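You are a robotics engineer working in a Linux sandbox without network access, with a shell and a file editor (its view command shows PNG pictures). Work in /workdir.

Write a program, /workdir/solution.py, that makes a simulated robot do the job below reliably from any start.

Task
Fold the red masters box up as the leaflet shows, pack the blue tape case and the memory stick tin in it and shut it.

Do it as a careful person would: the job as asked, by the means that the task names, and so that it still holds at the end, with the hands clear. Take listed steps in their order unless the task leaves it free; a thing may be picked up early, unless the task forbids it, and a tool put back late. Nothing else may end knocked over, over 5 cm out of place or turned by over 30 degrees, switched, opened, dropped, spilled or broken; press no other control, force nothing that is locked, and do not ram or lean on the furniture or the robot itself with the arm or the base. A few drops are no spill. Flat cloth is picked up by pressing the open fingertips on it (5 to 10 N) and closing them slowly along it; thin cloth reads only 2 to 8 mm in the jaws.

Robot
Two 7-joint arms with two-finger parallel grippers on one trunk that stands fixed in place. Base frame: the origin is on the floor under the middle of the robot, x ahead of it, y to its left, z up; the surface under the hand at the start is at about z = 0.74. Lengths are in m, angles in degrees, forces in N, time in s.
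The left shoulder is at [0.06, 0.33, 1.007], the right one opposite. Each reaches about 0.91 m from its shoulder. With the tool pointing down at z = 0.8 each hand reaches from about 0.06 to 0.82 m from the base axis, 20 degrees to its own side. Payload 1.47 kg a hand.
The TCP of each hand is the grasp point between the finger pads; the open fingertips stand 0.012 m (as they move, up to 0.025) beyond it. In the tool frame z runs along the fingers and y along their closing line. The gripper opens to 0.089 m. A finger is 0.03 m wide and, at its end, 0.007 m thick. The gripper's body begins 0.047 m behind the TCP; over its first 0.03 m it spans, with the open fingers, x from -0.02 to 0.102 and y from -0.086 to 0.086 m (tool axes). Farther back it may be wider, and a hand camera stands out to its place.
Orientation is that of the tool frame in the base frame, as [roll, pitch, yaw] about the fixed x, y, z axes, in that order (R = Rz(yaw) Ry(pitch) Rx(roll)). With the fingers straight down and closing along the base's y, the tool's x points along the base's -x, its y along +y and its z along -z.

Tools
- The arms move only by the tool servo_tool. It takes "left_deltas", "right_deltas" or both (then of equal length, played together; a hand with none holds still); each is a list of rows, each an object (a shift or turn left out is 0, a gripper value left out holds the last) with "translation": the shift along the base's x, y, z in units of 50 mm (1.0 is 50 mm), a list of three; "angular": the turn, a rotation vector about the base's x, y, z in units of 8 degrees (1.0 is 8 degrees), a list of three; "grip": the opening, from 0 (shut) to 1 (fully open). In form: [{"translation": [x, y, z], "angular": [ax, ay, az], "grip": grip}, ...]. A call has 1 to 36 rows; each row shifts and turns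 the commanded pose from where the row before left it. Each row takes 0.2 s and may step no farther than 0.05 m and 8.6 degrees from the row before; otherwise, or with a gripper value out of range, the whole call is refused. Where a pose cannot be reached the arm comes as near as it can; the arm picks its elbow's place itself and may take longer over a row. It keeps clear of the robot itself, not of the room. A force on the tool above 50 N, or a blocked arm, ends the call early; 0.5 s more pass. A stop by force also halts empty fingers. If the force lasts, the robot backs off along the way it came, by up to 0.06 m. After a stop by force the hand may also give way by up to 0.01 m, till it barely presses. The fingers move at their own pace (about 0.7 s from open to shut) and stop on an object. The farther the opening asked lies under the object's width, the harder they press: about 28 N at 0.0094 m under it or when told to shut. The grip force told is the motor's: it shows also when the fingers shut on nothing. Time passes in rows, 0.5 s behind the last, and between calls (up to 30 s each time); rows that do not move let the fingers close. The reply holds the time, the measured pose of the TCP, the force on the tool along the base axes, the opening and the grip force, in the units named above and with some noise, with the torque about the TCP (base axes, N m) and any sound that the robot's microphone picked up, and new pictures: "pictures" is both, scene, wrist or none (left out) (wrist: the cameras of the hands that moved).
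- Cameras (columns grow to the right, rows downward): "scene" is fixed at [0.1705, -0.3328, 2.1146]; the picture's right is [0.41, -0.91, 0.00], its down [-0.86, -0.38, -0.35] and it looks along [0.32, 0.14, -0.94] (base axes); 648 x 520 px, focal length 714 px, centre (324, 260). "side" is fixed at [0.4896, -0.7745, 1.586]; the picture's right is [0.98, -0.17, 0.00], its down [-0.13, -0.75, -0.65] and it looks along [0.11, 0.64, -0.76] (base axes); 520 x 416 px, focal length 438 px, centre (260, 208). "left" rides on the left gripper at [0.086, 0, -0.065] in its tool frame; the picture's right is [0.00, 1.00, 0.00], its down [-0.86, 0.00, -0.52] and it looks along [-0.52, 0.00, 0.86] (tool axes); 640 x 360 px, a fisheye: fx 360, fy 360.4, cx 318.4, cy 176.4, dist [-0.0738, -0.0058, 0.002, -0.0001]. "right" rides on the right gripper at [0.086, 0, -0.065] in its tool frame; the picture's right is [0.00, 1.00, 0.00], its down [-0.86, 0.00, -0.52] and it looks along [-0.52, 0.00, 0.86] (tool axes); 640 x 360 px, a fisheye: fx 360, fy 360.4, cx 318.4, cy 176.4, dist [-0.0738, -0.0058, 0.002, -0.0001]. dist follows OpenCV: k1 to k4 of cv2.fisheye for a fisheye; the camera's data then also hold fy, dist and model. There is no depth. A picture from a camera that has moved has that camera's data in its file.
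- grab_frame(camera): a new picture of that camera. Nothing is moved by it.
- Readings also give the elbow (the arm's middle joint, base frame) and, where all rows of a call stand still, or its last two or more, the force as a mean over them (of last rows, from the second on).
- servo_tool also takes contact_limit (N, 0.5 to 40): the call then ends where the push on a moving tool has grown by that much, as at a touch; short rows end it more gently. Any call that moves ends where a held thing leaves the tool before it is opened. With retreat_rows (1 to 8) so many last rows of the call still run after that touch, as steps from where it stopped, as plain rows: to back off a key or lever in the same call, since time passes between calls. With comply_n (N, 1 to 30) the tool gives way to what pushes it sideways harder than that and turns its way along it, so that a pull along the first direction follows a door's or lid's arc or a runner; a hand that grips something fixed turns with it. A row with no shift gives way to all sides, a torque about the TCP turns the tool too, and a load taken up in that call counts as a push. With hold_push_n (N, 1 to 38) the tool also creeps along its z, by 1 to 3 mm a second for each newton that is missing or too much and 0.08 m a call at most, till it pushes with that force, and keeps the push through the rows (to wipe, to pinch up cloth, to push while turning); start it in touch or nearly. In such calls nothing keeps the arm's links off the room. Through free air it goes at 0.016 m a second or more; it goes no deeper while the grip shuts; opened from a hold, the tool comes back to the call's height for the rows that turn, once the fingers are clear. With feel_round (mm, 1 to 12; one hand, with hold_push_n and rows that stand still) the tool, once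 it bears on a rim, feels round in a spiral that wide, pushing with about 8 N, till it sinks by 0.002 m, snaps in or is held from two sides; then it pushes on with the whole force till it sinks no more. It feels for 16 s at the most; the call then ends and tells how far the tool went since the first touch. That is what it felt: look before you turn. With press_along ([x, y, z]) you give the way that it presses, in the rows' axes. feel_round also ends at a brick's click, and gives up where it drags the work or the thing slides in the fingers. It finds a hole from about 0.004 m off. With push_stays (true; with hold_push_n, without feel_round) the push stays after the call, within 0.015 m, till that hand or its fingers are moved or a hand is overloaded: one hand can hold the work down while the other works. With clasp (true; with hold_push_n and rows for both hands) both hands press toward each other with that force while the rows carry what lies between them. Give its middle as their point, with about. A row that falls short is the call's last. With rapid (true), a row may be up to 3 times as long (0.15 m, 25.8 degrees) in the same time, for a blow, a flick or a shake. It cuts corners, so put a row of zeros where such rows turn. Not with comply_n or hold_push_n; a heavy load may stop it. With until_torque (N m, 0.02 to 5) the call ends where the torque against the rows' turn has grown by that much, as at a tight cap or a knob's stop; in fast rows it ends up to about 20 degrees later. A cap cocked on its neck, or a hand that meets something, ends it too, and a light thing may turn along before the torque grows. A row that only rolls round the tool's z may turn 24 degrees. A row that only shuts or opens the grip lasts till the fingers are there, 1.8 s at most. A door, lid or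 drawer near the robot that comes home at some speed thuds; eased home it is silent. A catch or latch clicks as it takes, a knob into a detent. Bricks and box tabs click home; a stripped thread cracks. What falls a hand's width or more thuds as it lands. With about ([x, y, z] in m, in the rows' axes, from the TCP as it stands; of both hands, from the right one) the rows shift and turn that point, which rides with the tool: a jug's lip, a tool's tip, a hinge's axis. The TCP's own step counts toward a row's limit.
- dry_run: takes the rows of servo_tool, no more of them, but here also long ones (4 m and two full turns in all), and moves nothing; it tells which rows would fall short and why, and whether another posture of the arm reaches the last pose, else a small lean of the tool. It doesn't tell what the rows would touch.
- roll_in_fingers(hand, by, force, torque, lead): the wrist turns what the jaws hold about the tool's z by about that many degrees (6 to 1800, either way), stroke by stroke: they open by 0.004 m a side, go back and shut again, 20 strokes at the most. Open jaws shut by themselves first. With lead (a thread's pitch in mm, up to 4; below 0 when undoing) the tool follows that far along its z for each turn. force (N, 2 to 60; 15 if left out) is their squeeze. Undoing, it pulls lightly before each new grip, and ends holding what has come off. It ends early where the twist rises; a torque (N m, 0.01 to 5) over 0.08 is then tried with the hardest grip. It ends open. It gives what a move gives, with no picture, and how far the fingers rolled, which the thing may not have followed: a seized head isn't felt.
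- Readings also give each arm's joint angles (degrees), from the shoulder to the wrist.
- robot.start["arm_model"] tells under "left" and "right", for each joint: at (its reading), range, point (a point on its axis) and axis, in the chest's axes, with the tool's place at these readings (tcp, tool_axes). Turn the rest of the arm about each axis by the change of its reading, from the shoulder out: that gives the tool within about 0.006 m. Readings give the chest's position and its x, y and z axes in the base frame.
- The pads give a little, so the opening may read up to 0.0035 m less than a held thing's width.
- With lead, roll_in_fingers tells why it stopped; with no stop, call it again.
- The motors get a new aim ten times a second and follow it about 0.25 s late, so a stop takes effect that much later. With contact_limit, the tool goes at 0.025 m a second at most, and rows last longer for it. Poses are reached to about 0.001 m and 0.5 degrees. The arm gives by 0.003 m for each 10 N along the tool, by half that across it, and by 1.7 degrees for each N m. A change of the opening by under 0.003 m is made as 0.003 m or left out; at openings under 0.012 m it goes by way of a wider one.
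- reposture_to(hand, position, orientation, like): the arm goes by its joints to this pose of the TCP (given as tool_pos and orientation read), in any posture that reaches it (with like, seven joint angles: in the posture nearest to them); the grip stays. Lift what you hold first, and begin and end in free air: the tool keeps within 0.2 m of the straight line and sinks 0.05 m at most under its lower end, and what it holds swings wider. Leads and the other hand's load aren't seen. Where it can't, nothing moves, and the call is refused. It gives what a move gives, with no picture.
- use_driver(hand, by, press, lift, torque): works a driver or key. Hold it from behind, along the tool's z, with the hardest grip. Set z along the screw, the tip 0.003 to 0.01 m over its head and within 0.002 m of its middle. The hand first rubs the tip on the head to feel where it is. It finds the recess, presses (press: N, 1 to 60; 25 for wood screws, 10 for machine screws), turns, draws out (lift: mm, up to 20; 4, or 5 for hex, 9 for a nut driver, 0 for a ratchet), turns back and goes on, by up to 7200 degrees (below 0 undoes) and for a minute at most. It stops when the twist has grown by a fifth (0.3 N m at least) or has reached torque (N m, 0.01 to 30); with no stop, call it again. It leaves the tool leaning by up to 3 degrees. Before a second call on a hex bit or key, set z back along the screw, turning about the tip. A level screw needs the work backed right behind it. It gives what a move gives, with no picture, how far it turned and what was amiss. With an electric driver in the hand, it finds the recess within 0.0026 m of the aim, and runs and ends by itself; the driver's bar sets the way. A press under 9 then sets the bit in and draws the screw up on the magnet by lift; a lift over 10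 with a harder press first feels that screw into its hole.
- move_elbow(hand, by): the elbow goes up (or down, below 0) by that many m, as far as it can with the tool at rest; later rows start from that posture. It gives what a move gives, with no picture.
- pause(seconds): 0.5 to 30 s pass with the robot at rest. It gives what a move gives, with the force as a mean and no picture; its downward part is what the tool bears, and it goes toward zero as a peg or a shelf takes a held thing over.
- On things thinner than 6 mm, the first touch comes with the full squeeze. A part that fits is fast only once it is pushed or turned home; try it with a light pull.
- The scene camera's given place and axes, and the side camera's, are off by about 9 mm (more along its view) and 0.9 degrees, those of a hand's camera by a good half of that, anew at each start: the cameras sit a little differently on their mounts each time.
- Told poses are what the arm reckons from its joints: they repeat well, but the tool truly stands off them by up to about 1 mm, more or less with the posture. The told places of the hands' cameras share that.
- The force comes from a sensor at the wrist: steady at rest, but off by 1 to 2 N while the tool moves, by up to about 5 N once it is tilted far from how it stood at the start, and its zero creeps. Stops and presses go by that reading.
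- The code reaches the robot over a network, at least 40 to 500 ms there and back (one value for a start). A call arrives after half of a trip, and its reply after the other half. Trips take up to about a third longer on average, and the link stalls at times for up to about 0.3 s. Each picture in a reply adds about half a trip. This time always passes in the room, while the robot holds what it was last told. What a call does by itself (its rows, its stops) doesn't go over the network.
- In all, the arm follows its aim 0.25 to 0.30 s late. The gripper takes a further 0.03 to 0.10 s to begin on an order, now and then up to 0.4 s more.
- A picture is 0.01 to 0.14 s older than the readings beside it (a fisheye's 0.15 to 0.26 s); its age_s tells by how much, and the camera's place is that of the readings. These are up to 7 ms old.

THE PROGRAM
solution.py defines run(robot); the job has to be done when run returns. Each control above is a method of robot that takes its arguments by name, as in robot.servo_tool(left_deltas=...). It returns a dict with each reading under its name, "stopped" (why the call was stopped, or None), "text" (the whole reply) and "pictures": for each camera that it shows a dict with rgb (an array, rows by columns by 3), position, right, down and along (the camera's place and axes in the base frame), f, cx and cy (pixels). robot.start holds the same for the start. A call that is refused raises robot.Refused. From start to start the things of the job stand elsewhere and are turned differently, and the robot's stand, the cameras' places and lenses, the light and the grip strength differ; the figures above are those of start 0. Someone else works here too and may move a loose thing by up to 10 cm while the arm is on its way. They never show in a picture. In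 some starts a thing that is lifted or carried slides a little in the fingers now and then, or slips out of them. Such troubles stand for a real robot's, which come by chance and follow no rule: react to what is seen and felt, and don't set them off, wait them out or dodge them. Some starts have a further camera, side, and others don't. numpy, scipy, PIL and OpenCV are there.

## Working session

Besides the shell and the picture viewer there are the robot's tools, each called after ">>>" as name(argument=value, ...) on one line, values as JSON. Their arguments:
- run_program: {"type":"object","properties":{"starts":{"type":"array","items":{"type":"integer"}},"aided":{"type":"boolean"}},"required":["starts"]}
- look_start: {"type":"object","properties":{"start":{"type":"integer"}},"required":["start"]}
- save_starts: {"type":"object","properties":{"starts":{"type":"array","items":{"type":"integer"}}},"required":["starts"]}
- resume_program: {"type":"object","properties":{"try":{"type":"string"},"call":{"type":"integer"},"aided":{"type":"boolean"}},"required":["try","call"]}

Start 0 reads:
time: 0.0
left_tool_pos: [0.4392, 0.1462, 0.9895]
left_orientation: [-180.0, 0.0, 180.0]
left_wrist_force: [0.0, 0.0, 0.0]
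left_wrist_torque: [0.0, 0.0, 0.0]
left_opening: 0.0888
left_grasp_force: 0.1
left_joint angles: [39.7, -10.3, -12.9, 124.0, -2.5, 66.1, -152.1]
left_elbow: [0.066, 0.34, 1.3038]
right_tool_pos: [0.4387, -0.1477, 0.9972]
right_orientation: [180.0, 0.0, 180.0]
right_wrist_force: [0.0, 0.0, 0.0]
right_wrist_torque: [0.0, 0.0, 0.0]
right_opening: 0.0888
right_grasp_force: 0.1
right_joint angles: [83.5, -17.9, -52.0, 122.7, -15.0, 69.2, -141.7]
right_elbow: [0.0938, -0.3931, 1.2959]
chest position: [-0.0002, 0.0001, 1.0068]
chest axes: [[1.0, -0.0002, 0.0], [0.0002, 1.0, 0.0], [0.0, 0.0, 1.0]]
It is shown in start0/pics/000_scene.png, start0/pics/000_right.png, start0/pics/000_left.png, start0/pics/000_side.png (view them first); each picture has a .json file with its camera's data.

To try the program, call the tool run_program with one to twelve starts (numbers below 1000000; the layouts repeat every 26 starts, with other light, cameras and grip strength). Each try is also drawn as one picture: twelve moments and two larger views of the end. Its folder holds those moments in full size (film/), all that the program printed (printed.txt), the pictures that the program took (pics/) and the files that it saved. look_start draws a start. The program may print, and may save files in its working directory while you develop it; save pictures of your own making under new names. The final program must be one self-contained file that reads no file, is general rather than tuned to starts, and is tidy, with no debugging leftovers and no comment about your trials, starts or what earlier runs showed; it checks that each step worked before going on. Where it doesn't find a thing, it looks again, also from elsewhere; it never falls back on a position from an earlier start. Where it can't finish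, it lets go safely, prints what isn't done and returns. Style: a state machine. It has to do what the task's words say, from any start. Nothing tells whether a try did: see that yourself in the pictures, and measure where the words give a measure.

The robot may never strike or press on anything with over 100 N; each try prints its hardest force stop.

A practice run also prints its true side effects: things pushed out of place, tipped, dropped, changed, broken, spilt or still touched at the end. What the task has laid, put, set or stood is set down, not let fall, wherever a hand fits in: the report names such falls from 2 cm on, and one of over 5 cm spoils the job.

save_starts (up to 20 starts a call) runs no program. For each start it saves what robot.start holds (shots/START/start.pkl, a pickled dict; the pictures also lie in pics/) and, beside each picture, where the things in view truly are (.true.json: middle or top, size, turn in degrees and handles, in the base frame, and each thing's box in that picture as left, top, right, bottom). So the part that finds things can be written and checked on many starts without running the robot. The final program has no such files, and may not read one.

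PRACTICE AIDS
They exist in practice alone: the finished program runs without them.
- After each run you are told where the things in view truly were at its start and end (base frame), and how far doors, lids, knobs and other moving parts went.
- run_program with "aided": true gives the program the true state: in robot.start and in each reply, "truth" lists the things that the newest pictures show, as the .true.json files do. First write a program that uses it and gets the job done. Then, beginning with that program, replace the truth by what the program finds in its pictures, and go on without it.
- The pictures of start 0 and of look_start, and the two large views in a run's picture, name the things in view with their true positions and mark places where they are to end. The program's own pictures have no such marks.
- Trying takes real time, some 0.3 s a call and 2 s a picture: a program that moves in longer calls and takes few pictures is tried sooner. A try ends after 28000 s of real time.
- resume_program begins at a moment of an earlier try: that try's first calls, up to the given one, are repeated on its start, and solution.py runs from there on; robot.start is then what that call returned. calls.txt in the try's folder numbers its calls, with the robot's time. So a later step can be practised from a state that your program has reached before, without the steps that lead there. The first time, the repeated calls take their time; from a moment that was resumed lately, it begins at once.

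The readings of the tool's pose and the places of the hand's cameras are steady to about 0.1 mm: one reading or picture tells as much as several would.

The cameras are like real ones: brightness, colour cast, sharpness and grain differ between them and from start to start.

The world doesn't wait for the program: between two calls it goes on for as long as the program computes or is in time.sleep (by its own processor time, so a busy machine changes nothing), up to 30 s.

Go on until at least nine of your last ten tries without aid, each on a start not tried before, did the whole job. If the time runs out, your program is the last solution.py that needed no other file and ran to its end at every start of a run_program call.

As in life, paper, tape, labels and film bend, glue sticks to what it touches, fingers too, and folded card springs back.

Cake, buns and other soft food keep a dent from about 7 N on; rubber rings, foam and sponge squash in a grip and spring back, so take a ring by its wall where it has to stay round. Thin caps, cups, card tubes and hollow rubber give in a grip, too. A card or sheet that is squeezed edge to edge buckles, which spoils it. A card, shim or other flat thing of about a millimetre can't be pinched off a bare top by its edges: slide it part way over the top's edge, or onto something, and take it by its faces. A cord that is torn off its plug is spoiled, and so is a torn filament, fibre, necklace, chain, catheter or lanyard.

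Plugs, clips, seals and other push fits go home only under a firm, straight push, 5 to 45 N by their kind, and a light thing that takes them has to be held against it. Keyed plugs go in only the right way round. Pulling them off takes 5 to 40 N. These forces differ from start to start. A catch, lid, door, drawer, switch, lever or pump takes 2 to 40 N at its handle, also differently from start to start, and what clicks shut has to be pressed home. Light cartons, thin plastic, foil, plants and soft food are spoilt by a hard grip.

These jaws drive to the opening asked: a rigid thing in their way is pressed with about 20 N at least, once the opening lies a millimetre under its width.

```bash
cd /workdir; ls -laR . | head -50; cat start0/pics/*.json; nproc; free -g; python3 -c "import numpy, scipy, cv2, PIL; print(numpy.__version__, scipy.__version__, cv2.__version__, PIL.__version__)"
```

```text
.:
total 16
drwxr-xr-x  4 agent agent 4096 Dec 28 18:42 .
drwxr-xr-x 22 root  root  4096 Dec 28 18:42 ..
drwxr-xr-x  2 agent agent 4096 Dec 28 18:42 pics
drwxr-xr-x  3 agent agent 4096 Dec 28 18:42 start0

./pics:
total 8
drwxr-xr-x 2 agent agent 4096 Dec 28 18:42 .
drwxr-xr-x 4 agent agent 4096 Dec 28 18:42 ..

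./start0:
total 12
drwxr-xr-x 3 agent agent 4096 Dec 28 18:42 .
drwxr-xr-x 4 agent agent 4096 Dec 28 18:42 ..
drwxr-xr-x 2 agent agent 4096 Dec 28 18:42 pics

./start0/pics:
total 1504
drwxr-xr-x 2 agent agent   4096 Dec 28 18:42 .
drwxr-xr-x 3 agent agent   4096 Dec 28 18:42 ..
-rw-r--r-- 1 agent agent    274 Jan  1  1970 000_left.json
-rw-r--r-- 1 agent agent 347328 Jan  1  1970 000_left.png
-rw-r--r-- 1 agent agent    272 Jan  1  1970 000_right.json
-rw-r--r-- 1 agent agent 296902 Jan  1  1970 000_right.png
-rw-r--r-- 1 agent agent    198 Jan  1  1970 000_scene.json
-rw-r--r-- 1 agent agent 536109 Jan  1  1970 000_scene.png
-rw-r--r-- 1 agent agent    198 Jan  1  1970 000_side.json
-rw-r--r-- 1 agent agent 328364 Jan  1  1970 000_side.png
{"position": [0.3525, 0.1458, 1.0547], "right": [0.0009, 1.0, -0.0004], "down": [0.8559, -0.0005, 0.5171], "along": [0.5171, -0.0008, -0.8559], "f": 360.0, "cx": 318.4, "cy": 176.4, "fy": 360.4, "dist": [-0.0738, -0.0058, 0.002, -0.0001], "model": "fisheye", "age_s": 0.175}{"position": [0.3532, -0.1479, 1.0622], "right": [0.0003, 1.0, -0.0009], "down": [0.8559, 0.0002, 0.517], "along": [0.517, -0.0009, -0.8559], "f": 360.0, "cx": 318.4, "cy": 176.4, "fy": 360.4, "dist": [-0.0738, -0.0058, 0.002, -0.0001], "model": "fisheye", "age_s": 0.243}{"position": [0.1705, -0.3328, 2.1146], "right": [0.406, -0.9139, 0.0], "down": [-0.8552, -0.3799, -0.3526], "along": [0.3223, 0.1432, -0.9358], "f": 714.3, "cx": 324.0, "cy": 260.0, "age_s": 0.016}{"position": [0.4896, -0.7745, 1.586], "right": [0.9848, -0.1737, 0.0], "down": [-0.1321, -0.7489, -0.6494], "along": [0.1128, 0.6395, -0.7605], "f": 438.4, "cx": 260.0, "cy": 208.0, "age_s": 0.039}2
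               total        used        free      shared  buff/cache   available
Mem:               3           0           3           0           0           3
Swap:              0           0           0
2.3.5 1.16.1 4.12.0 12.3.0
```

View /workdir/start0/pics/000_scene.png

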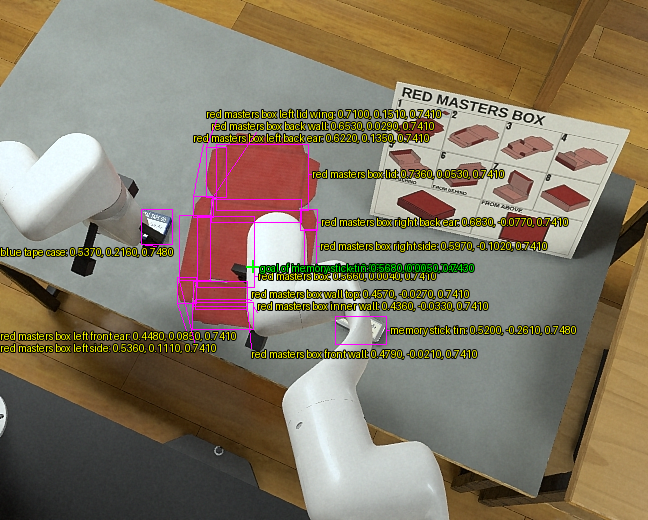

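View /workdir/start0/pics/000_right.png

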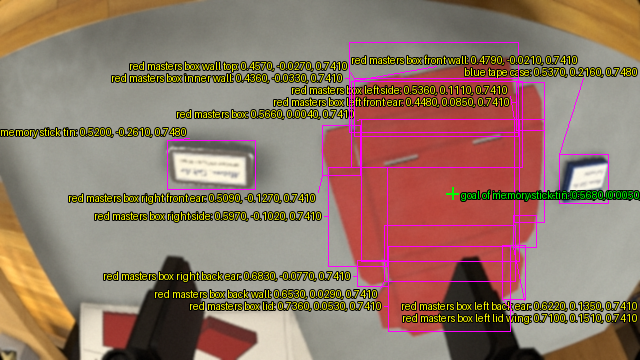

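View /workdir/start0/pics/000_left.png

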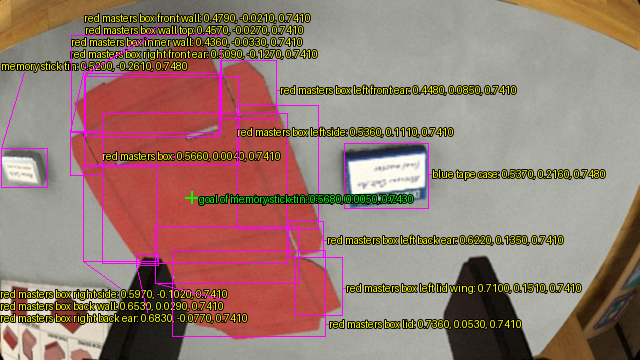

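View /workdir/start0/pics/000_side.png

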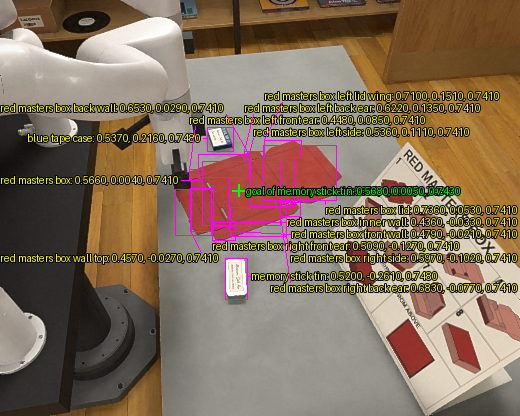

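>>> save_starts(starts=[0,1,2,3,4,5,6,7,8,9,10,11,12])

```text
shots/0: start.pkl, pics/000_scene.true.json, pics/000_right.true.json, pics/000_left.true.json, pics/000_side.true.json
shots/1: start.pkl, pics/000_scene.true.json, pics/000_right.true.json, pics/000_left.true.json, pics/000_side.true.json
shots/2: start.pkl, pics/000_scene.true.json, pics/000_right.true.json, pics/000_left.true.json, pics/000_side.true.json
shots/3: start.pkl, pics/000_scene.true.json, pics/000_right.true.json, pics/000_left.true.json, pics/000_side.true.json
shots/4: start.pkl, pics/000_scene.true.json, pics/000_right.true.json, pics/000_left.true.json, pics/000_side.true.json
shots/5: start.pkl, pics/000_scene.true.json, pics/000_right.true.json, pics/000_left.true.json, pics/000_side.true.json
shots/6: start.pkl, pics/000_scene.true.json, pics/000_right.true.json, pics/000_left.true.json, pics/000_side.true.json
shots/7: start.pkl, pics/000_scene.true.json, pics/000_right.true.json, pics/000_left.true.json, pics/000_side.true.json
shots/8: start.pkl, pics/000_scene.true.json, pics/000_right.true.json, pics/000_left.true.json, pics/000_side.true.json
shots/9: start.pkl, pics/000_scene.true.json, pics/000_right.true.json, pics/000_left.true.json, pics/000_side.true.json
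shots/10: start.pkl, pics/000_scene.true.json, pics/000_right.true.json, pics/000_left.true.json, pics/000_side.true.json
shots/11: start.pkl, pics/000_scene.true.json, pics/000_right.true.json, pics/000_left.true.json, pics/000_side.true.json
shots/12: start.pkl, pics/000_scene.true.json, pics/000_right.true.json, pics/000_left.true.json, pics/000_side.true.json
```

```bash
cd /workdir; ls -R shots/0; python3 -c "
import pickle,json
d=pickle.load(open('shots/0/start.pkl','rb'))
for k,v in d.items():
    if k=='pictures':
        for c,p in v.items(): print(c,{a:(b if a!='rgb' else b.shape) for a,b in p.items()})
    else: print(k,v)
"; python3 -m json.tool shots/0/pics/000_scene.true.json | tr -d ' \n' | sed 's/},{/},\n{/g'
```

```text
shots/0:
pics
start.pkl

shots/0/pics:
000_left.json
000_left.png
000_left.true.json
000_right.json
000_right.png
000_right.true.json
000_scene.json
000_scene.png
000_scene.true.json
000_side.json
000_side.png
000_side.true.json
stopped None
text time: 0.0
left_tool_pos: [0.4392, 0.1462, 0.9895]
left_orientation: [-180.0, 0.0, 180.0]
left_wrist_force: [0.0, 0.0, 0.0]
left_wrist_torque: [0.0, 0.0, 0.0]
left_opening: 0.0888
left_grasp_force: 0.1
left_joint angles: [39.7, -10.3, -12.9, 124.0, -2.5, 66.1, -152.1]
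left_elbow: [0.066, 0.34, 1.3038]
right_tool_pos: [0.4387, -0.1477, 0.9972]
right_orientation: [180.0, 0.0, 180.0]
right_wrist_force: [0.0, 0.0, 0.0]
right_wrist_torque: [0.0, 0.0, 0.0]
right_opening: 0.0888
right_grasp_force: 0.1
right_joint angles: [83.5, -17.9, -52.0, 122.7, -15.0, 69.2, -141.7]
right_elbow: [0.0938, -0.3931, 1.2959]
chest position: [-0.0002, 0.0001, 1.0068]
chest axes: [[1.0, -0.0002, 0.0], [0.0002, 1.0, 0.0], [0.0, 0.0, 1.0]]
time 0.0
left_tool_pos [0.4392, 0.1462, 0.9895]
left_orientation [-180.0, 0.0, 180.0]
left_wrist_force [0.0, 0.0, 0.0]
left_wrist_torque [0.0, 0.0, 0.0]
left_opening 0.0888
left_grasp_force 0.1
left_joint angles [39.7, -10.3, -12.9, 124.0, -2.5, 66.1, -152.1]
left_elbow [0.066, 0.34, 1.3038]
right_tool_pos [0.4387, -0.1477, 0.9972]
right_orientation [180.0, 0.0, 180.0]
right_wrist_force [0.0, 0.0, 0.0]
right_wrist_torque [0.0, 0.0, 0.0]
right_opening 0.0888
right_grasp_force 0.1
right_joint angles [83.5, -17.9, -52.0, 122.7, -15.0, 69.2, -141.7]
right_elbow [0.0938, -0.3931, 1.2959]
chest position [-0.0002, 0.0001, 1.0068]
chest axes [[1.0, -0.0002, 0.0], [0.0002, 1.0, 0.0], [0.0, 0.0, 1.0]]
scene {'position': array([ 0.1705, -0.3328,  2.1146]), 'right': array([ 0.406 , -0.9139,  0.    ]), 'down': array([-0.8552, -0.3799, -0.3526]), 'along': array([ 0.3223,  0.1432, -0.9358]), 'f': 714.3, 'cx': 324.0, 'cy': 260.0, 'age_s': 0.016, 'rgb': (520, 648, 3)}
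right {'position': array([ 0.3532, -0.1479,  1.0622]), 'right': array([ 3.e-04,  1.e+00, -9.e-04]), 'down': array([8.559e-01, 2.000e-04, 5.170e-01]), 'along': array([ 0.517 , -0.0009, -0.8559]), 'f': 360.0, 'cx': 318.4, 'cy': 176.4, 'fy': 360.4, 'dist': array([-0.0738, -0.0058,  0.002 , -0.0001]), 'model': 'fisheye', 'age_s': 0.243, 'rgb': (360, 640, 3)}
left {'position': array([0.3525, 0.1458, 1.0547]), 'right': array([ 9.e-04,  1.e+00, -4.e-04]), 'down': array([ 8.559e-01, -5.000e-04,  5.171e-01]), 'along': array([ 5.171e-01, -8.000e-04, -8.559e-01]), 'f': 360.0, 'cx': 318.4, 'cy': 176.4, 'fy': 360.4, 'dist': array([-0.0738, -0.0058,  0.002 , -0.0001]), 'model': 'fisheye', 'age_s': 0.175, 'rgb': (360, 640, 3)}
side {'position': array([ 0.4896, -0.7745,  1.586 ]), 'right': array([ 0.9848, -0.1737,  0.    ]), 'down': array([-0.1321, -0.7489, -0.6494]), 'along': array([ 0.1128,  0.6395, -0.7605]), 'f': 438.4, 'cx': 260.0, 'cy': 208.0, 'age_s': 0.039, 'rgb': (416, 520, 3)}
arm_model {'left': {'at': [39.66, -10.29, -12.94, 123.99, -2.51, 66.08, -152.08], 'range': [[-175.0, 175.0], [-116.0, 118.0], [-175.0, 175.0], [-3.0, 181.0], [-175.0, 175.0], [-95.0, 178.0], [-175.0, 175.0]], 'point': [[0.06, 0.33, 0.0], [0.06, 0.33, 0.0], [0.0197, 0.3634, 0.2883], [0.066, 0.3403, 0.2974], [0.3718, 0.1819, 0.2293], [0.3718, 0.1819, 0.2293], [0.439, 0.1463, 0.1323]], 'axis': [[0.0, 0.0, -1.0], [0.6383, 0.7698, 0.0], [0.1376, -0.1141, -0.9839], [0.4525, 0.8908, -0.04], [-0.8075, 0.4284, 0.4056], [0.4687, 0.8834, 0.0], [0.0002, -0.0001, 1.0]], 'slides': [False, False, False, False, False, False, False], 'tcp': [0.4389, 0.1463, -0.0175], 'tool_axes': [[-1.0, 0.0006, 0.0002], [0.0006, 1.0, 0.0001], [-0.0002, 0.0001, -1.0]]}, 'right': {'at': [83.45, -17.86, -52.0, 122.68, -15.01, 69.22, -141.73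], 'range': [[-175.0, 175.0], [-116.0, 118.0], [-175.0, 175.0], [-3.0, 181.0], [-175.0, 175.0], [-95.0, 178.0], [-175.0, 175.0]], 'point': [[0.06, -0.33, 0.0], [0.06, -0.33, 0.0], [0.0498, -0.4193, 0.2789], [0.0944, -0.3934, 0.2888], [0.3791, -0.1945, 0.2372], [0.3791, -0.1945, 0.2372], [0.4388, -0.1474, 0.1402]], 'axis': [[0.0, 0.0, 1.0], [-0.9935, 0.114, 0.0], [-0.035, -0.3047, 0.9518], [-0.5261, 0.8154, 0.2417], [0.7341, 0.5789, -0.3549], [-0.6193, 0.7851, -0.0005], [0.0002, -0.0005, -1.0]], 'slides': [False, False, False, False, False, False, False], 'tcp': [0.4388, -0.1475, -0.0096], 'tool_axes': [[-1.0, 0.0, -0.0002], [0.0, 1.0, -0.0005], [0.0002, -0.0005, -1.0]]}}
{"time_s":0.0,"things":[{"name":"redmastersbox","centre":[0.566,0.004,0.741],"size":[0.183,0.143,0.003],"yaw":-74.0,"tilt":0,"foot_top_z":[0.74,0.743],"box":[197,216,254,287]},
{"name":"bluetapecase","centre":[0.537,0.216,0.748],"size":[0.08,0.057,0.016],"yaw":-83.0,"tilt":0,"foot_top_z":[0.74,0.756],"box":[141,209,172,244]},
{"name":"redmastersboxinside","top":[0.568,0.005,0.743],"size":[0.156,0.106],"yaw":-74.0},
{"name":"memorysticktin","centre":[0.52,-0.261,0.748],"size":[0.094,0.044,0.017],"yaw":-95.0,"tilt":0,"foot_top_z":[0.74,0.757],"box":[335,316,386,344]},
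{"name":"redmastersboxleftfrontear","centre":[0.448,0.085,0.741],"handles":[[0.433,0.073,0.741]],"moves":"turns","axis":[-0.28,0.96,0.0],"pivot":[0.47,0.092,0.741],"now":0.0,"shut_open":[90.0,0.0],"box":[177,277,196,303]},
{"name":"redmastersboxrightfrontear","centre":[0.509,-0.127,0.741],"handles":[[0.491,-0.128,0.741]],"moves":"turns","axis":[-0.28,0.96,0.0],"pivot":[0.531,-0.122,0.741],"now":0.0,"shut_open":[90.0,0.0]},
{"name":"redmastersboxleftside","centre":[0.536,0.111,0.741],"moves":"turns","axis":[0.96,0.28,0.0],"pivot":[0.541,0.092,0.741],"now":0.0,"shut_open":[90.0,0.0],"box":[179,215,210,280]},
{"name":"redmastersboxinnerwall","centre":[0.436,-0.033,0.741],"handles":[[0.426,-0.036,0.741]],"moves":"turns","axis":[-0.28,0.96,0.0],"pivot":[0.454,-0.028,0.741],"now":0.0,"shut_open":[90.0,0.0],"box":[192,302,253,329]},
{"name":"redmastersboxwalltop","centre":[0.457,-0.027,0.741],"moves":"turns","axis":[-0.28,0.96,0.0],"pivot":[0.461,-0.026,0.741],"now":0.0,"shut_open":[90.0,0.0],"box":[195,299,247,309]},
{"name":"redmastersboxfrontwall","centre":[0.479,-0.021,0.741],"moves":"turns","axis":[-0.28,0.96,0.0],"pivot":[0.497,-0.016,0.741],"now":-0.0,"shut_open":[90.0,0.0],"box":[193,281,247,306]},
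{"name":"redmastersboxrightside","centre":[0.597,-0.102,0.741],"moves":"turns","axis":[-0.96,-0.28,0.0],"pivot":[0.591,-0.084,0.741],"now":0.0,"shut_open":[90.0,0.0],"box":[304,229,316,266]},
{"name":"redmastersboxleftbackear","centre":[0.622,0.135,0.741],"handles":[[0.64,0.132,0.741]],"moves":"turns","axis":[0.28,-0.96,0.0],"pivot":[0.601,0.13,0.741],"now":0.0,"shut_open":[90.0,0.0],"box":[193,196,213,217]},
{"name":"redmastersboxbackwall","centre":[0.653,0.029,0.741],"moves":"turns","axis":[0.28,-0.96,0.0],"pivot":[0.635,0.024,0.741],"now":0.0,"shut_open":[90.0,0.0],"box":[211,199,301,222]},
{"name":"redmastersboxrightbackear","centre":[0.683,-0.077,0.741],"handles":[[0.697,-0.069,0.741]],"moves":"turns","axis":[0.28,-0.96,0.0],"pivot":[0.662,-0.084,0.741],"now":0.0,"shut_open":[90.0,0.0],"box":[300,209,317,230]},
{"name":"redmastersboxleftlidwing","centre":[0.71,0.151,0.741],"handles":[[0.716,0.161,0.741]],"moves":"turns","axis":[0.96,0.28,0.0],"pivot":[0.712,0.137,0.741],"now":0.0,"shut_open":[90.0,0.0],"box":[206,147,226,197]},
{"name":"redmastersboxlid","centre":[0.736,0.053,0.741],"moves":"turns","axis":[0.28,-0.96,0.0],"pivot":[0.672,0.034,0.741],"now":0.0,"shut_open":[90.0,0.0],"box":[216,144,308,210]}]}
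```

>>> save_starts(starts=[13,14,15,16,17,18,19,20,21,22,23,24,25])

```text
shots/13: start.pkl, pics/000_scene.true.json, pics/000_right.true.json, pics/000_left.true.json, pics/000_side.true.json
shots/14: start.pkl, pics/000_scene.true.json, pics/000_right.true.json, pics/000_left.true.json, pics/000_side.true.json
shots/15: start.pkl, pics/000_scene.true.json, pics/000_right.true.json, pics/000_left.true.json, pics/000_side.true.json
shots/16: start.pkl, pics/000_scene.true.json, pics/000_right.true.json, pics/000_left.true.json, pics/000_side.true.json
shots/17: start.pkl, pics/000_scene.true.json, pics/000_right.true.json, pics/000_left.true.json, pics/000_side.true.json
shots/18: start.pkl, pics/000_scene.true.json, pics/000_right.true.json, pics/000_left.true.json, pics/000_side.true.json
shots/19: start.pkl, pics/000_scene.true.json, pics/000_right.true.json, pics/000_left.true.json, pics/000_side.true.json
shots/20: start.pkl, pics/000_scene.true.json, pics/000_right.true.json, pics/000_left.true.json, pics/000_side.true.json
shots/21: start.pkl, pics/000_scene.true.json, pics/000_right.true.json, pics/000_left.true.json, pics/000_side.true.json
shots/22: start.pkl, pics/000_scene.true.json, pics/000_right.true.json, pics/000_left.true.json, pics/000_side.true.json
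shots/23: start.pkl, pics/000_scene.true.json, pics/000_right.true.json, pics/000_left.true.json, pics/000_side.true.json
shots/24: start.pkl, pics/000_scene.true.json, pics/000_right.true.json, pics/000_left.true.json, pics/000_side.true.json
shots/25: start.pkl, pics/000_scene.true.json, pics/000_right.true.json, pics/000_left.true.json, pics/000_side.true.json
```

```bash
cd /workdir; mkdir -p v; python3 -c "
import pickle,json,cv2,numpy as np
ims=[]
for s in range(26):
    d=pickle.load(open(f'shots/{s}/start.pkl','rb'))
    ims.append(cv2.putText(d['pictures']['scene']['rgb'][:,:,::-1].copy(),str(s),(10,30),0,1,(0,255,255),2))
for k in range(0,26,9):
    t=ims[k:k+9]
    while len(t)<9: t.append(np.zeros_like(ims[0]))
    cv2.imwrite(f'v/sheet{k}.png',np.vstack([np.hstack(t[i:i+3]) for i in (0,3,6)]))
for s in range(26):
    T={}
    for c in ('scene','side','left','right'):
        try:
            for t in json.load(open(f'shots/{s}/pics/000_{c}.true.json'))['things']: T[t['name']]=t
        except Exception as e: pass
    d=pickle.load(open(f'shots/{s}/start.pkl','rb'))
    print(s,list(d['pictures']),d['left_tool_pos'],d['right_tool_pos'], d['chest position'])
    for n,t in T.items():
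        if 'size' in t: print('   ',n,t.get('centre',t.get('top')),t['size'],t['yaw'])
"
```

```text
0 ['scene', 'right', 'left', 'side'] [0.4392, 0.1462, 0.9895] [0.4387, -0.1477, 0.9972] [-0.0002, 0.0001, 1.0068]
    red masters box [0.566, 0.004, 0.741] [0.183, 0.143, 0.003] -74.0
    blue tape case [0.537, 0.216, 0.748] [0.08, 0.057, 0.016] -83.0
    red masters box inside [0.568, 0.005, 0.743] [0.156, 0.106] -74.0
    memory stick tin [0.52, -0.261, 0.748] [0.094, 0.044, 0.017] -95.0
1 ['scene', 'right', 'left', 'side'] [0.4404, 0.1422, 0.9919] [0.4014, -0.2867, 1.0796] [0.0002, -0.0, 1.007]
    red masters box [0.535, -0.055, 0.741] [0.183, 0.143, 0.003] -92.0
    blue tape case [0.467, 0.139, 0.748] [0.08, 0.057, 0.016] -84.0
    red masters box inside [0.536, -0.055, 0.743] [0.156, 0.106] -92.0
    memory stick tin [0.502, -0.325, 0.748] [0.094, 0.044, 0.017] -86.0
2 ['scene', 'right', 'left', 'side'] [0.4571, 0.0672, 1.0167] [0.4218, -0.2609, 1.0835] [-0.0, -0.0001, 1.007]
    red masters box [0.554, -0.094, 0.741] [0.183, 0.143, 0.003] -73.0
    blue tape case [0.511, 0.087, 0.748] [0.08, 0.057, 0.016] 180.0
    red masters box inside [0.555, -0.094, 0.743] [0.156, 0.106] -73.0
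    memory stick tin [0.479, -0.353, 0.748] [0.094, 0.044, 0.017] -87.0
3 ['scene', 'right', 'left', 'side'] [0.4541, 0.0901, 1.0117] [0.4013, -0.2303, 1.0663] [-0.0001, -0.0, 1.007]
    red masters box [0.501, -0.103, 0.741] [0.183, 0.143, 0.003] -117.0
    blue tape case [0.468, 0.13, 0.748] [0.08, 0.057, 0.016] -83.0
    red masters box inside [0.503, -0.104, 0.743] [0.156, 0.106] -117.0
    memory stick tin [0.518, -0.34, 0.748] [0.094, 0.044, 0.017] -97.0
4 ['scene', 'right', 'left', 'side'] [0.3764, 0.1043, 1.083] [0.4478, -0.3095, 0.9927] [-0.0001, -0.0001, 1.0071]
    red masters box [0.55, -0.074, 0.741] [0.183, 0.143, 0.003] -75.0
    blue tape case [0.532, 0.156, 0.748] [0.08, 0.057, 0.016] -87.0
    red masters box inside [0.552, -0.074, 0.743] [0.156, 0.106] -75.0
    memory stick tin [0.567, -0.385, 0.748] [0.094, 0.044, 0.017] -85.0
5 ['scene', 'right', 'left', 'side'] [0.3846, 0.2579, 1.0805] [0.4452, -0.1258, 1.0185] [0.0, -0.0, 1.0071]
    red masters box [0.489, 0.107, 0.741] [0.183, 0.143, 0.003] -126.0
    blue tape case [0.499, 0.343, 0.748] [0.08, 0.057, 0.016] -83.0
    red masters box inside [0.49, 0.106, 0.743] [0.156, 0.106] -126.0
    memory stick tin [0.429, -0.163, 0.748] [0.094, 0.044, 0.017] -77.0
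6 ['scene', 'right', 'left', 'side'] [0.4265, 0.1801, 1.0101] [0.4186, -0.1994, 1.0824] [-0.0, 0.0001, 1.007]
    red masters box [0.517, 0.015, 0.741] [0.183, 0.143, 0.003] -77.0
    blue tape case [0.441, 0.193, 0.748] [0.08, 0.057, 0.016] 11.0
    red masters box inside [0.519, 0.015, 0.743] [0.156, 0.106] -77.0
    memory stick tin [0.487, -0.265, 0.748] [0.094, 0.044, 0.017] -93.0
7 ['scene', 'right', 'left', 'side'] [0.4463, 0.1205, 0.9967] [0.3943, -0.2441, 1.0831] [-0.0, 0.0002, 1.0071]
    red masters box [0.506, -0.022, 0.741] [0.183, 0.143, 0.003] -113.0
    blue tape case [0.555, 0.181, 0.748] [0.08, 0.057, 0.016] -90.0
    red masters box inside [0.507, -0.023, 0.743] [0.156, 0.106] -113.0
    memory stick tin [0.545, -0.315, 0.748] [0.094, 0.044, 0.017] -88.0
8 ['scene', 'right', 'left', 'side'] [0.4251, 0.1823, 1.0835] [0.4365, -0.1539, 1.0718] [0.0, -0.0001, 1.0069]
    red masters box [0.547, -0.001, 0.741] [0.183, 0.143, 0.003] -67.0
    blue tape case [0.464, 0.195, 0.748] [0.08, 0.057, 0.016] -87.0
    red masters box inside [0.548, -0.001, 0.743] [0.156, 0.106] -67.0
    memory stick tin [0.538, -0.25, 0.748] [0.094, 0.044, 0.017] -96.0
9 ['scene', 'right', 'left', 'side'] [0.4491, 0.1124, 0.9761] [0.4682, -0.263, 1.0007] [0.0001, -0.0, 1.0068]
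    red masters box [0.532, -0.059, 0.741] [0.183, 0.143, 0.003] -95.0
    blue tape case [0.522, 0.158, 0.748] [0.08, 0.057, 0.016] -91.0
    red masters box inside [0.534, -0.059, 0.743] [0.156, 0.106] -95.0
    memory stick tin [0.501, -0.302, 0.748] [0.094, 0.044, 0.017] -87.0
10 ['scene', 'right', 'left', 'side'] [0.4488, 0.1121, 1.0215] [0.4856, -0.2862, 0.9904] [-0.0001, -0.0001, 1.0071]
    red masters box [0.633, -0.098, 0.741] [0.183, 0.143, 0.003] 114.0
    blue tape case [0.489, 0.121, 0.748] [0.08, 0.057, 0.016] -85.0
    red masters box inside [0.631, -0.098, 0.743] [0.156, 0.106] 114.0
    memory stick tin [0.541, -0.359, 0.748] [0.094, 0.044, 0.017] -83.0
11 ['scene', 'right', 'left', 'side'] [0.4747, 0.2963, 0.9901] [0.4205, -0.1929, 1.0329] [-0.0001, 0.0, 1.007]
    red masters box [0.513, 0.043, 0.741] [0.183, 0.143, 0.003] -83.0
    blue tape case [0.49, 0.216, 0.748] [0.08, 0.057, 0.016] -89.0
    red masters box inside [0.515, 0.043, 0.743] [0.156, 0.106] -83.0
    memory stick tin [0.422, -0.181, 0.748] [0.094, 0.044, 0.017] 2.0
12 ['scene', 'right', 'left', 'side'] [0.415, 0.2044, 1.071] [0.4429, -0.2212, 1.0698] [0.0001, -0.0001, 1.007]
    red masters box [0.571, 0.0, 0.741] [0.183, 0.143, 0.003] -69.0
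    blue tape case [0.472, 0.216, 0.748] [0.08, 0.057, 0.016] -92.0
    red masters box inside [0.573, 0.001, 0.743] [0.156, 0.106] -69.0
    memory stick tin [0.512, -0.231, 0.748] [0.094, 0.044, 0.017] -163.0
13 ['scene', 'right', 'left', 'side'] [0.3762, 0.2702, 1.0804] [0.3845, -0.0755, 1.0681] [0.0, 0.0001, 1.007]
    red masters box [0.518, 0.163, 0.741] [0.183, 0.143, 0.003] -70.0
    blue tape case [0.427, 0.361, 0.748] [0.08, 0.057, 0.016] -92.0
    red masters box inside [0.519, 0.164, 0.743] [0.156, 0.106] -70.0
    memory stick tin [0.498, -0.091, 0.748] [0.094, 0.044, 0.017] -7.0
14 ['scene', 'right', 'left', 'side'] [0.4329, 0.1634, 1.0371] [0.5381, -0.2831, 0.9752] [-0.0, 0.0001, 1.0069]
    red masters box [0.565, -0.07, 0.741] [0.183, 0.143, 0.003] -107.0
    blue tape case [0.506, 0.198, 0.748] [0.08, 0.057, 0.016] -97.0
    red masters box inside [0.567, -0.07, 0.743] [0.156, 0.106] -107.0
    memory stick tin [0.495, -0.296, 0.748] [0.094, 0.044, 0.017] -94.0
    box leaflet [0.769, -0.47, 0.873] [0.42, 0.193, 0.265] -83.0
15 ['scene', 'right', 'left', 'side'] [0.4223, 0.1892, 1.0767] [0.4371, -0.1517, 0.9971] [-0.0001, -0.0, 1.0068]
    red masters box [0.563, 0.002, 0.741] [0.183, 0.143, 0.003] -112.0
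    blue tape case [0.535, 0.215, 0.748] [0.08, 0.057, 0.016] -91.0
    red masters box inside [0.565, 0.002, 0.743] [0.156, 0.106] -112.0
    memory stick tin [0.478, -0.183, 0.748] [0.094, 0.044, 0.017] 25.0
16 ['scene', 'right', 'left', 'side'] [0.4305, 0.1699, 1.0158] [0.4366, -0.1533, 1.0156] [0.0001, -0.0002, 1.0071]
    red masters box [0.577, 0.027, 0.741] [0.183, 0.143, 0.003] -95.0
    blue tape case [0.51, 0.281, 0.748] [0.08, 0.057, 0.016] -85.0
    red masters box inside [0.579, 0.027, 0.743] [0.156, 0.106] -95.0
    memory stick tin [0.53, -0.184, 0.748] [0.094, 0.044, 0.017] -98.0
17 ['scene', 'right', 'left', 'side'] [0.4235, 0.1862, 1.0718] [0.4074, -0.2191, 1.0666] [-0.0001, -0.0, 1.0069]
    red masters box [0.521, 0.025, 0.741] [0.183, 0.143, 0.003] -79.0
    blue tape case [0.449, 0.196, 0.748] [0.08, 0.057, 0.016] -87.0
    red masters box inside [0.523, 0.025, 0.743] [0.156, 0.106] -79.0
    memory stick tin [0.457, -0.346, 0.748] [0.094, 0.044, 0.017] -84.0
18 ['scene', 'right', 'left', 'side'] [0.4698, 0.2253, 0.9778] [0.4366, -0.1546, 1.0293] [0.0001, -0.0, 1.0071]
    red masters box [0.546, 0.042, 0.741] [0.183, 0.143, 0.003] -95.0
    blue tape case [0.494, 0.263, 0.748] [0.08, 0.057, 0.016] -93.0
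    red masters box inside [0.548, 0.042, 0.743] [0.156, 0.106] -95.0
    memory stick tin [0.523, -0.217, 0.748] [0.094, 0.044, 0.017] -87.0
19 ['scene', 'right', 'left', 'side'] [0.4724, 0.1551, 0.982] [0.3882, -0.2523, 1.0835] [-0.0001, 0.0001, 1.0071]
    red masters box [0.605, -0.052, 0.741] [0.183, 0.143, 0.003] -54.0
    blue tape case [0.561, 0.174, 0.748] [0.08, 0.057, 0.016] -89.0
    red masters box inside [0.607, -0.051, 0.743] [0.156, 0.106] -54.0
    memory stick tin [0.565, -0.369, 0.748] [0.094, 0.044, 0.017] -83.0
20 ['scene', 'right', 'left', 'side'] [0.4067, 0.2212, 1.0703] [0.4301, -0.1704, 1.0291] [0.0, -0.0001, 1.0069]
    red masters box [0.585, 0.059, 0.741] [0.183, 0.143, 0.003] -93.0
    blue tape case [0.432, 0.218, 0.748] [0.08, 0.057, 0.016] -84.0
    red masters box inside [0.587, 0.059, 0.743] [0.156, 0.106] -93.0
    memory stick tin [0.433, -0.183, 0.748] [0.094, 0.044, 0.017] 43.0
21 ['scene', 'right', 'left', 'side'] [0.4044, 0.2245, 1.0673] [0.4899, -0.0939, 0.9927] [-0.0, 0.0001, 1.007]
    red masters box [0.58, 0.074, 0.741] [0.183, 0.143, 0.003] -79.0
    blue tape case [0.492, 0.266, 0.748] [0.08, 0.057, 0.016] -90.0
    red masters box inside [0.582, 0.075, 0.743] [0.156, 0.106] -79.0
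    memory stick tin [0.497, -0.181, 0.748] [0.094, 0.044, 0.017] 18.0
22 ['scene', 'right', 'left', 'side'] [0.4145, 0.2059, 1.0204] [0.4405, -0.1428, 1.0675] [0.0002, 0.0002, 1.0071]
    red masters box [0.524, 0.113, 0.741] [0.183, 0.143, 0.003] -79.0
    blue tape case [0.506, 0.296, 0.748] [0.08, 0.057, 0.016] -89.0
    red masters box inside [0.526, 0.113, 0.743] [0.156, 0.106] -79.0
    memory stick tin [0.523, -0.189, 0.748] [0.094, 0.044, 0.017] -89.0
23 ['scene', 'right', 'left', 'side'] [0.4031, 0.2283, 1.0528] [0.4543, -0.0894, 1.0212] [-0.0002, 0.0001, 1.007]
    red masters box [0.501, 0.049, 0.741] [0.183, 0.143, 0.003] -65.0
    blue tape case [0.474, 0.283, 0.748] [0.08, 0.057, 0.016] 141.0
    red masters box inside [0.503, 0.049, 0.743] [0.156, 0.106] -65.0
    memory stick tin [0.442, -0.161, 0.748] [0.094, 0.044, 0.017] -86.0
24 ['scene', 'right', 'left', 'side'] [0.4555, 0.3672, 1.0547] [0.4529, -0.0944, 0.9918] [-0.0, 0.0, 1.007]
    red masters box [0.505, 0.119, 0.741] [0.183, 0.143, 0.003] -90.0
    blue tape case [0.46, 0.286, 0.748] [0.08, 0.057, 0.016] 6.0
    red masters box inside [0.507, 0.119, 0.743] [0.156, 0.106] -90.0
    memory stick tin [0.443, -0.157, 0.748] [0.094, 0.044, 0.017] -97.0
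25 ['scene', 'right', 'left', 'side'] [0.425, 0.1832, 1.037] [0.4661, -0.1892, 0.9896] [0.0001, -0.0, 1.0069]
    red masters box [0.56, -0.007, 0.741] [0.183, 0.143, 0.003] -96.0
    blue tape case [0.416, 0.279, 0.748] [0.08, 0.057, 0.016] -84.0
    red masters box inside [0.562, -0.007, 0.743] [0.156, 0.106] -96.0
    memory stick tin [0.495, -0.238, 0.748] [0.094, 0.044, 0.017] -86.0
    box leaflet [0.776, -0.38, 0.873] [0.42, 0.193, 0.265] -74.0
```

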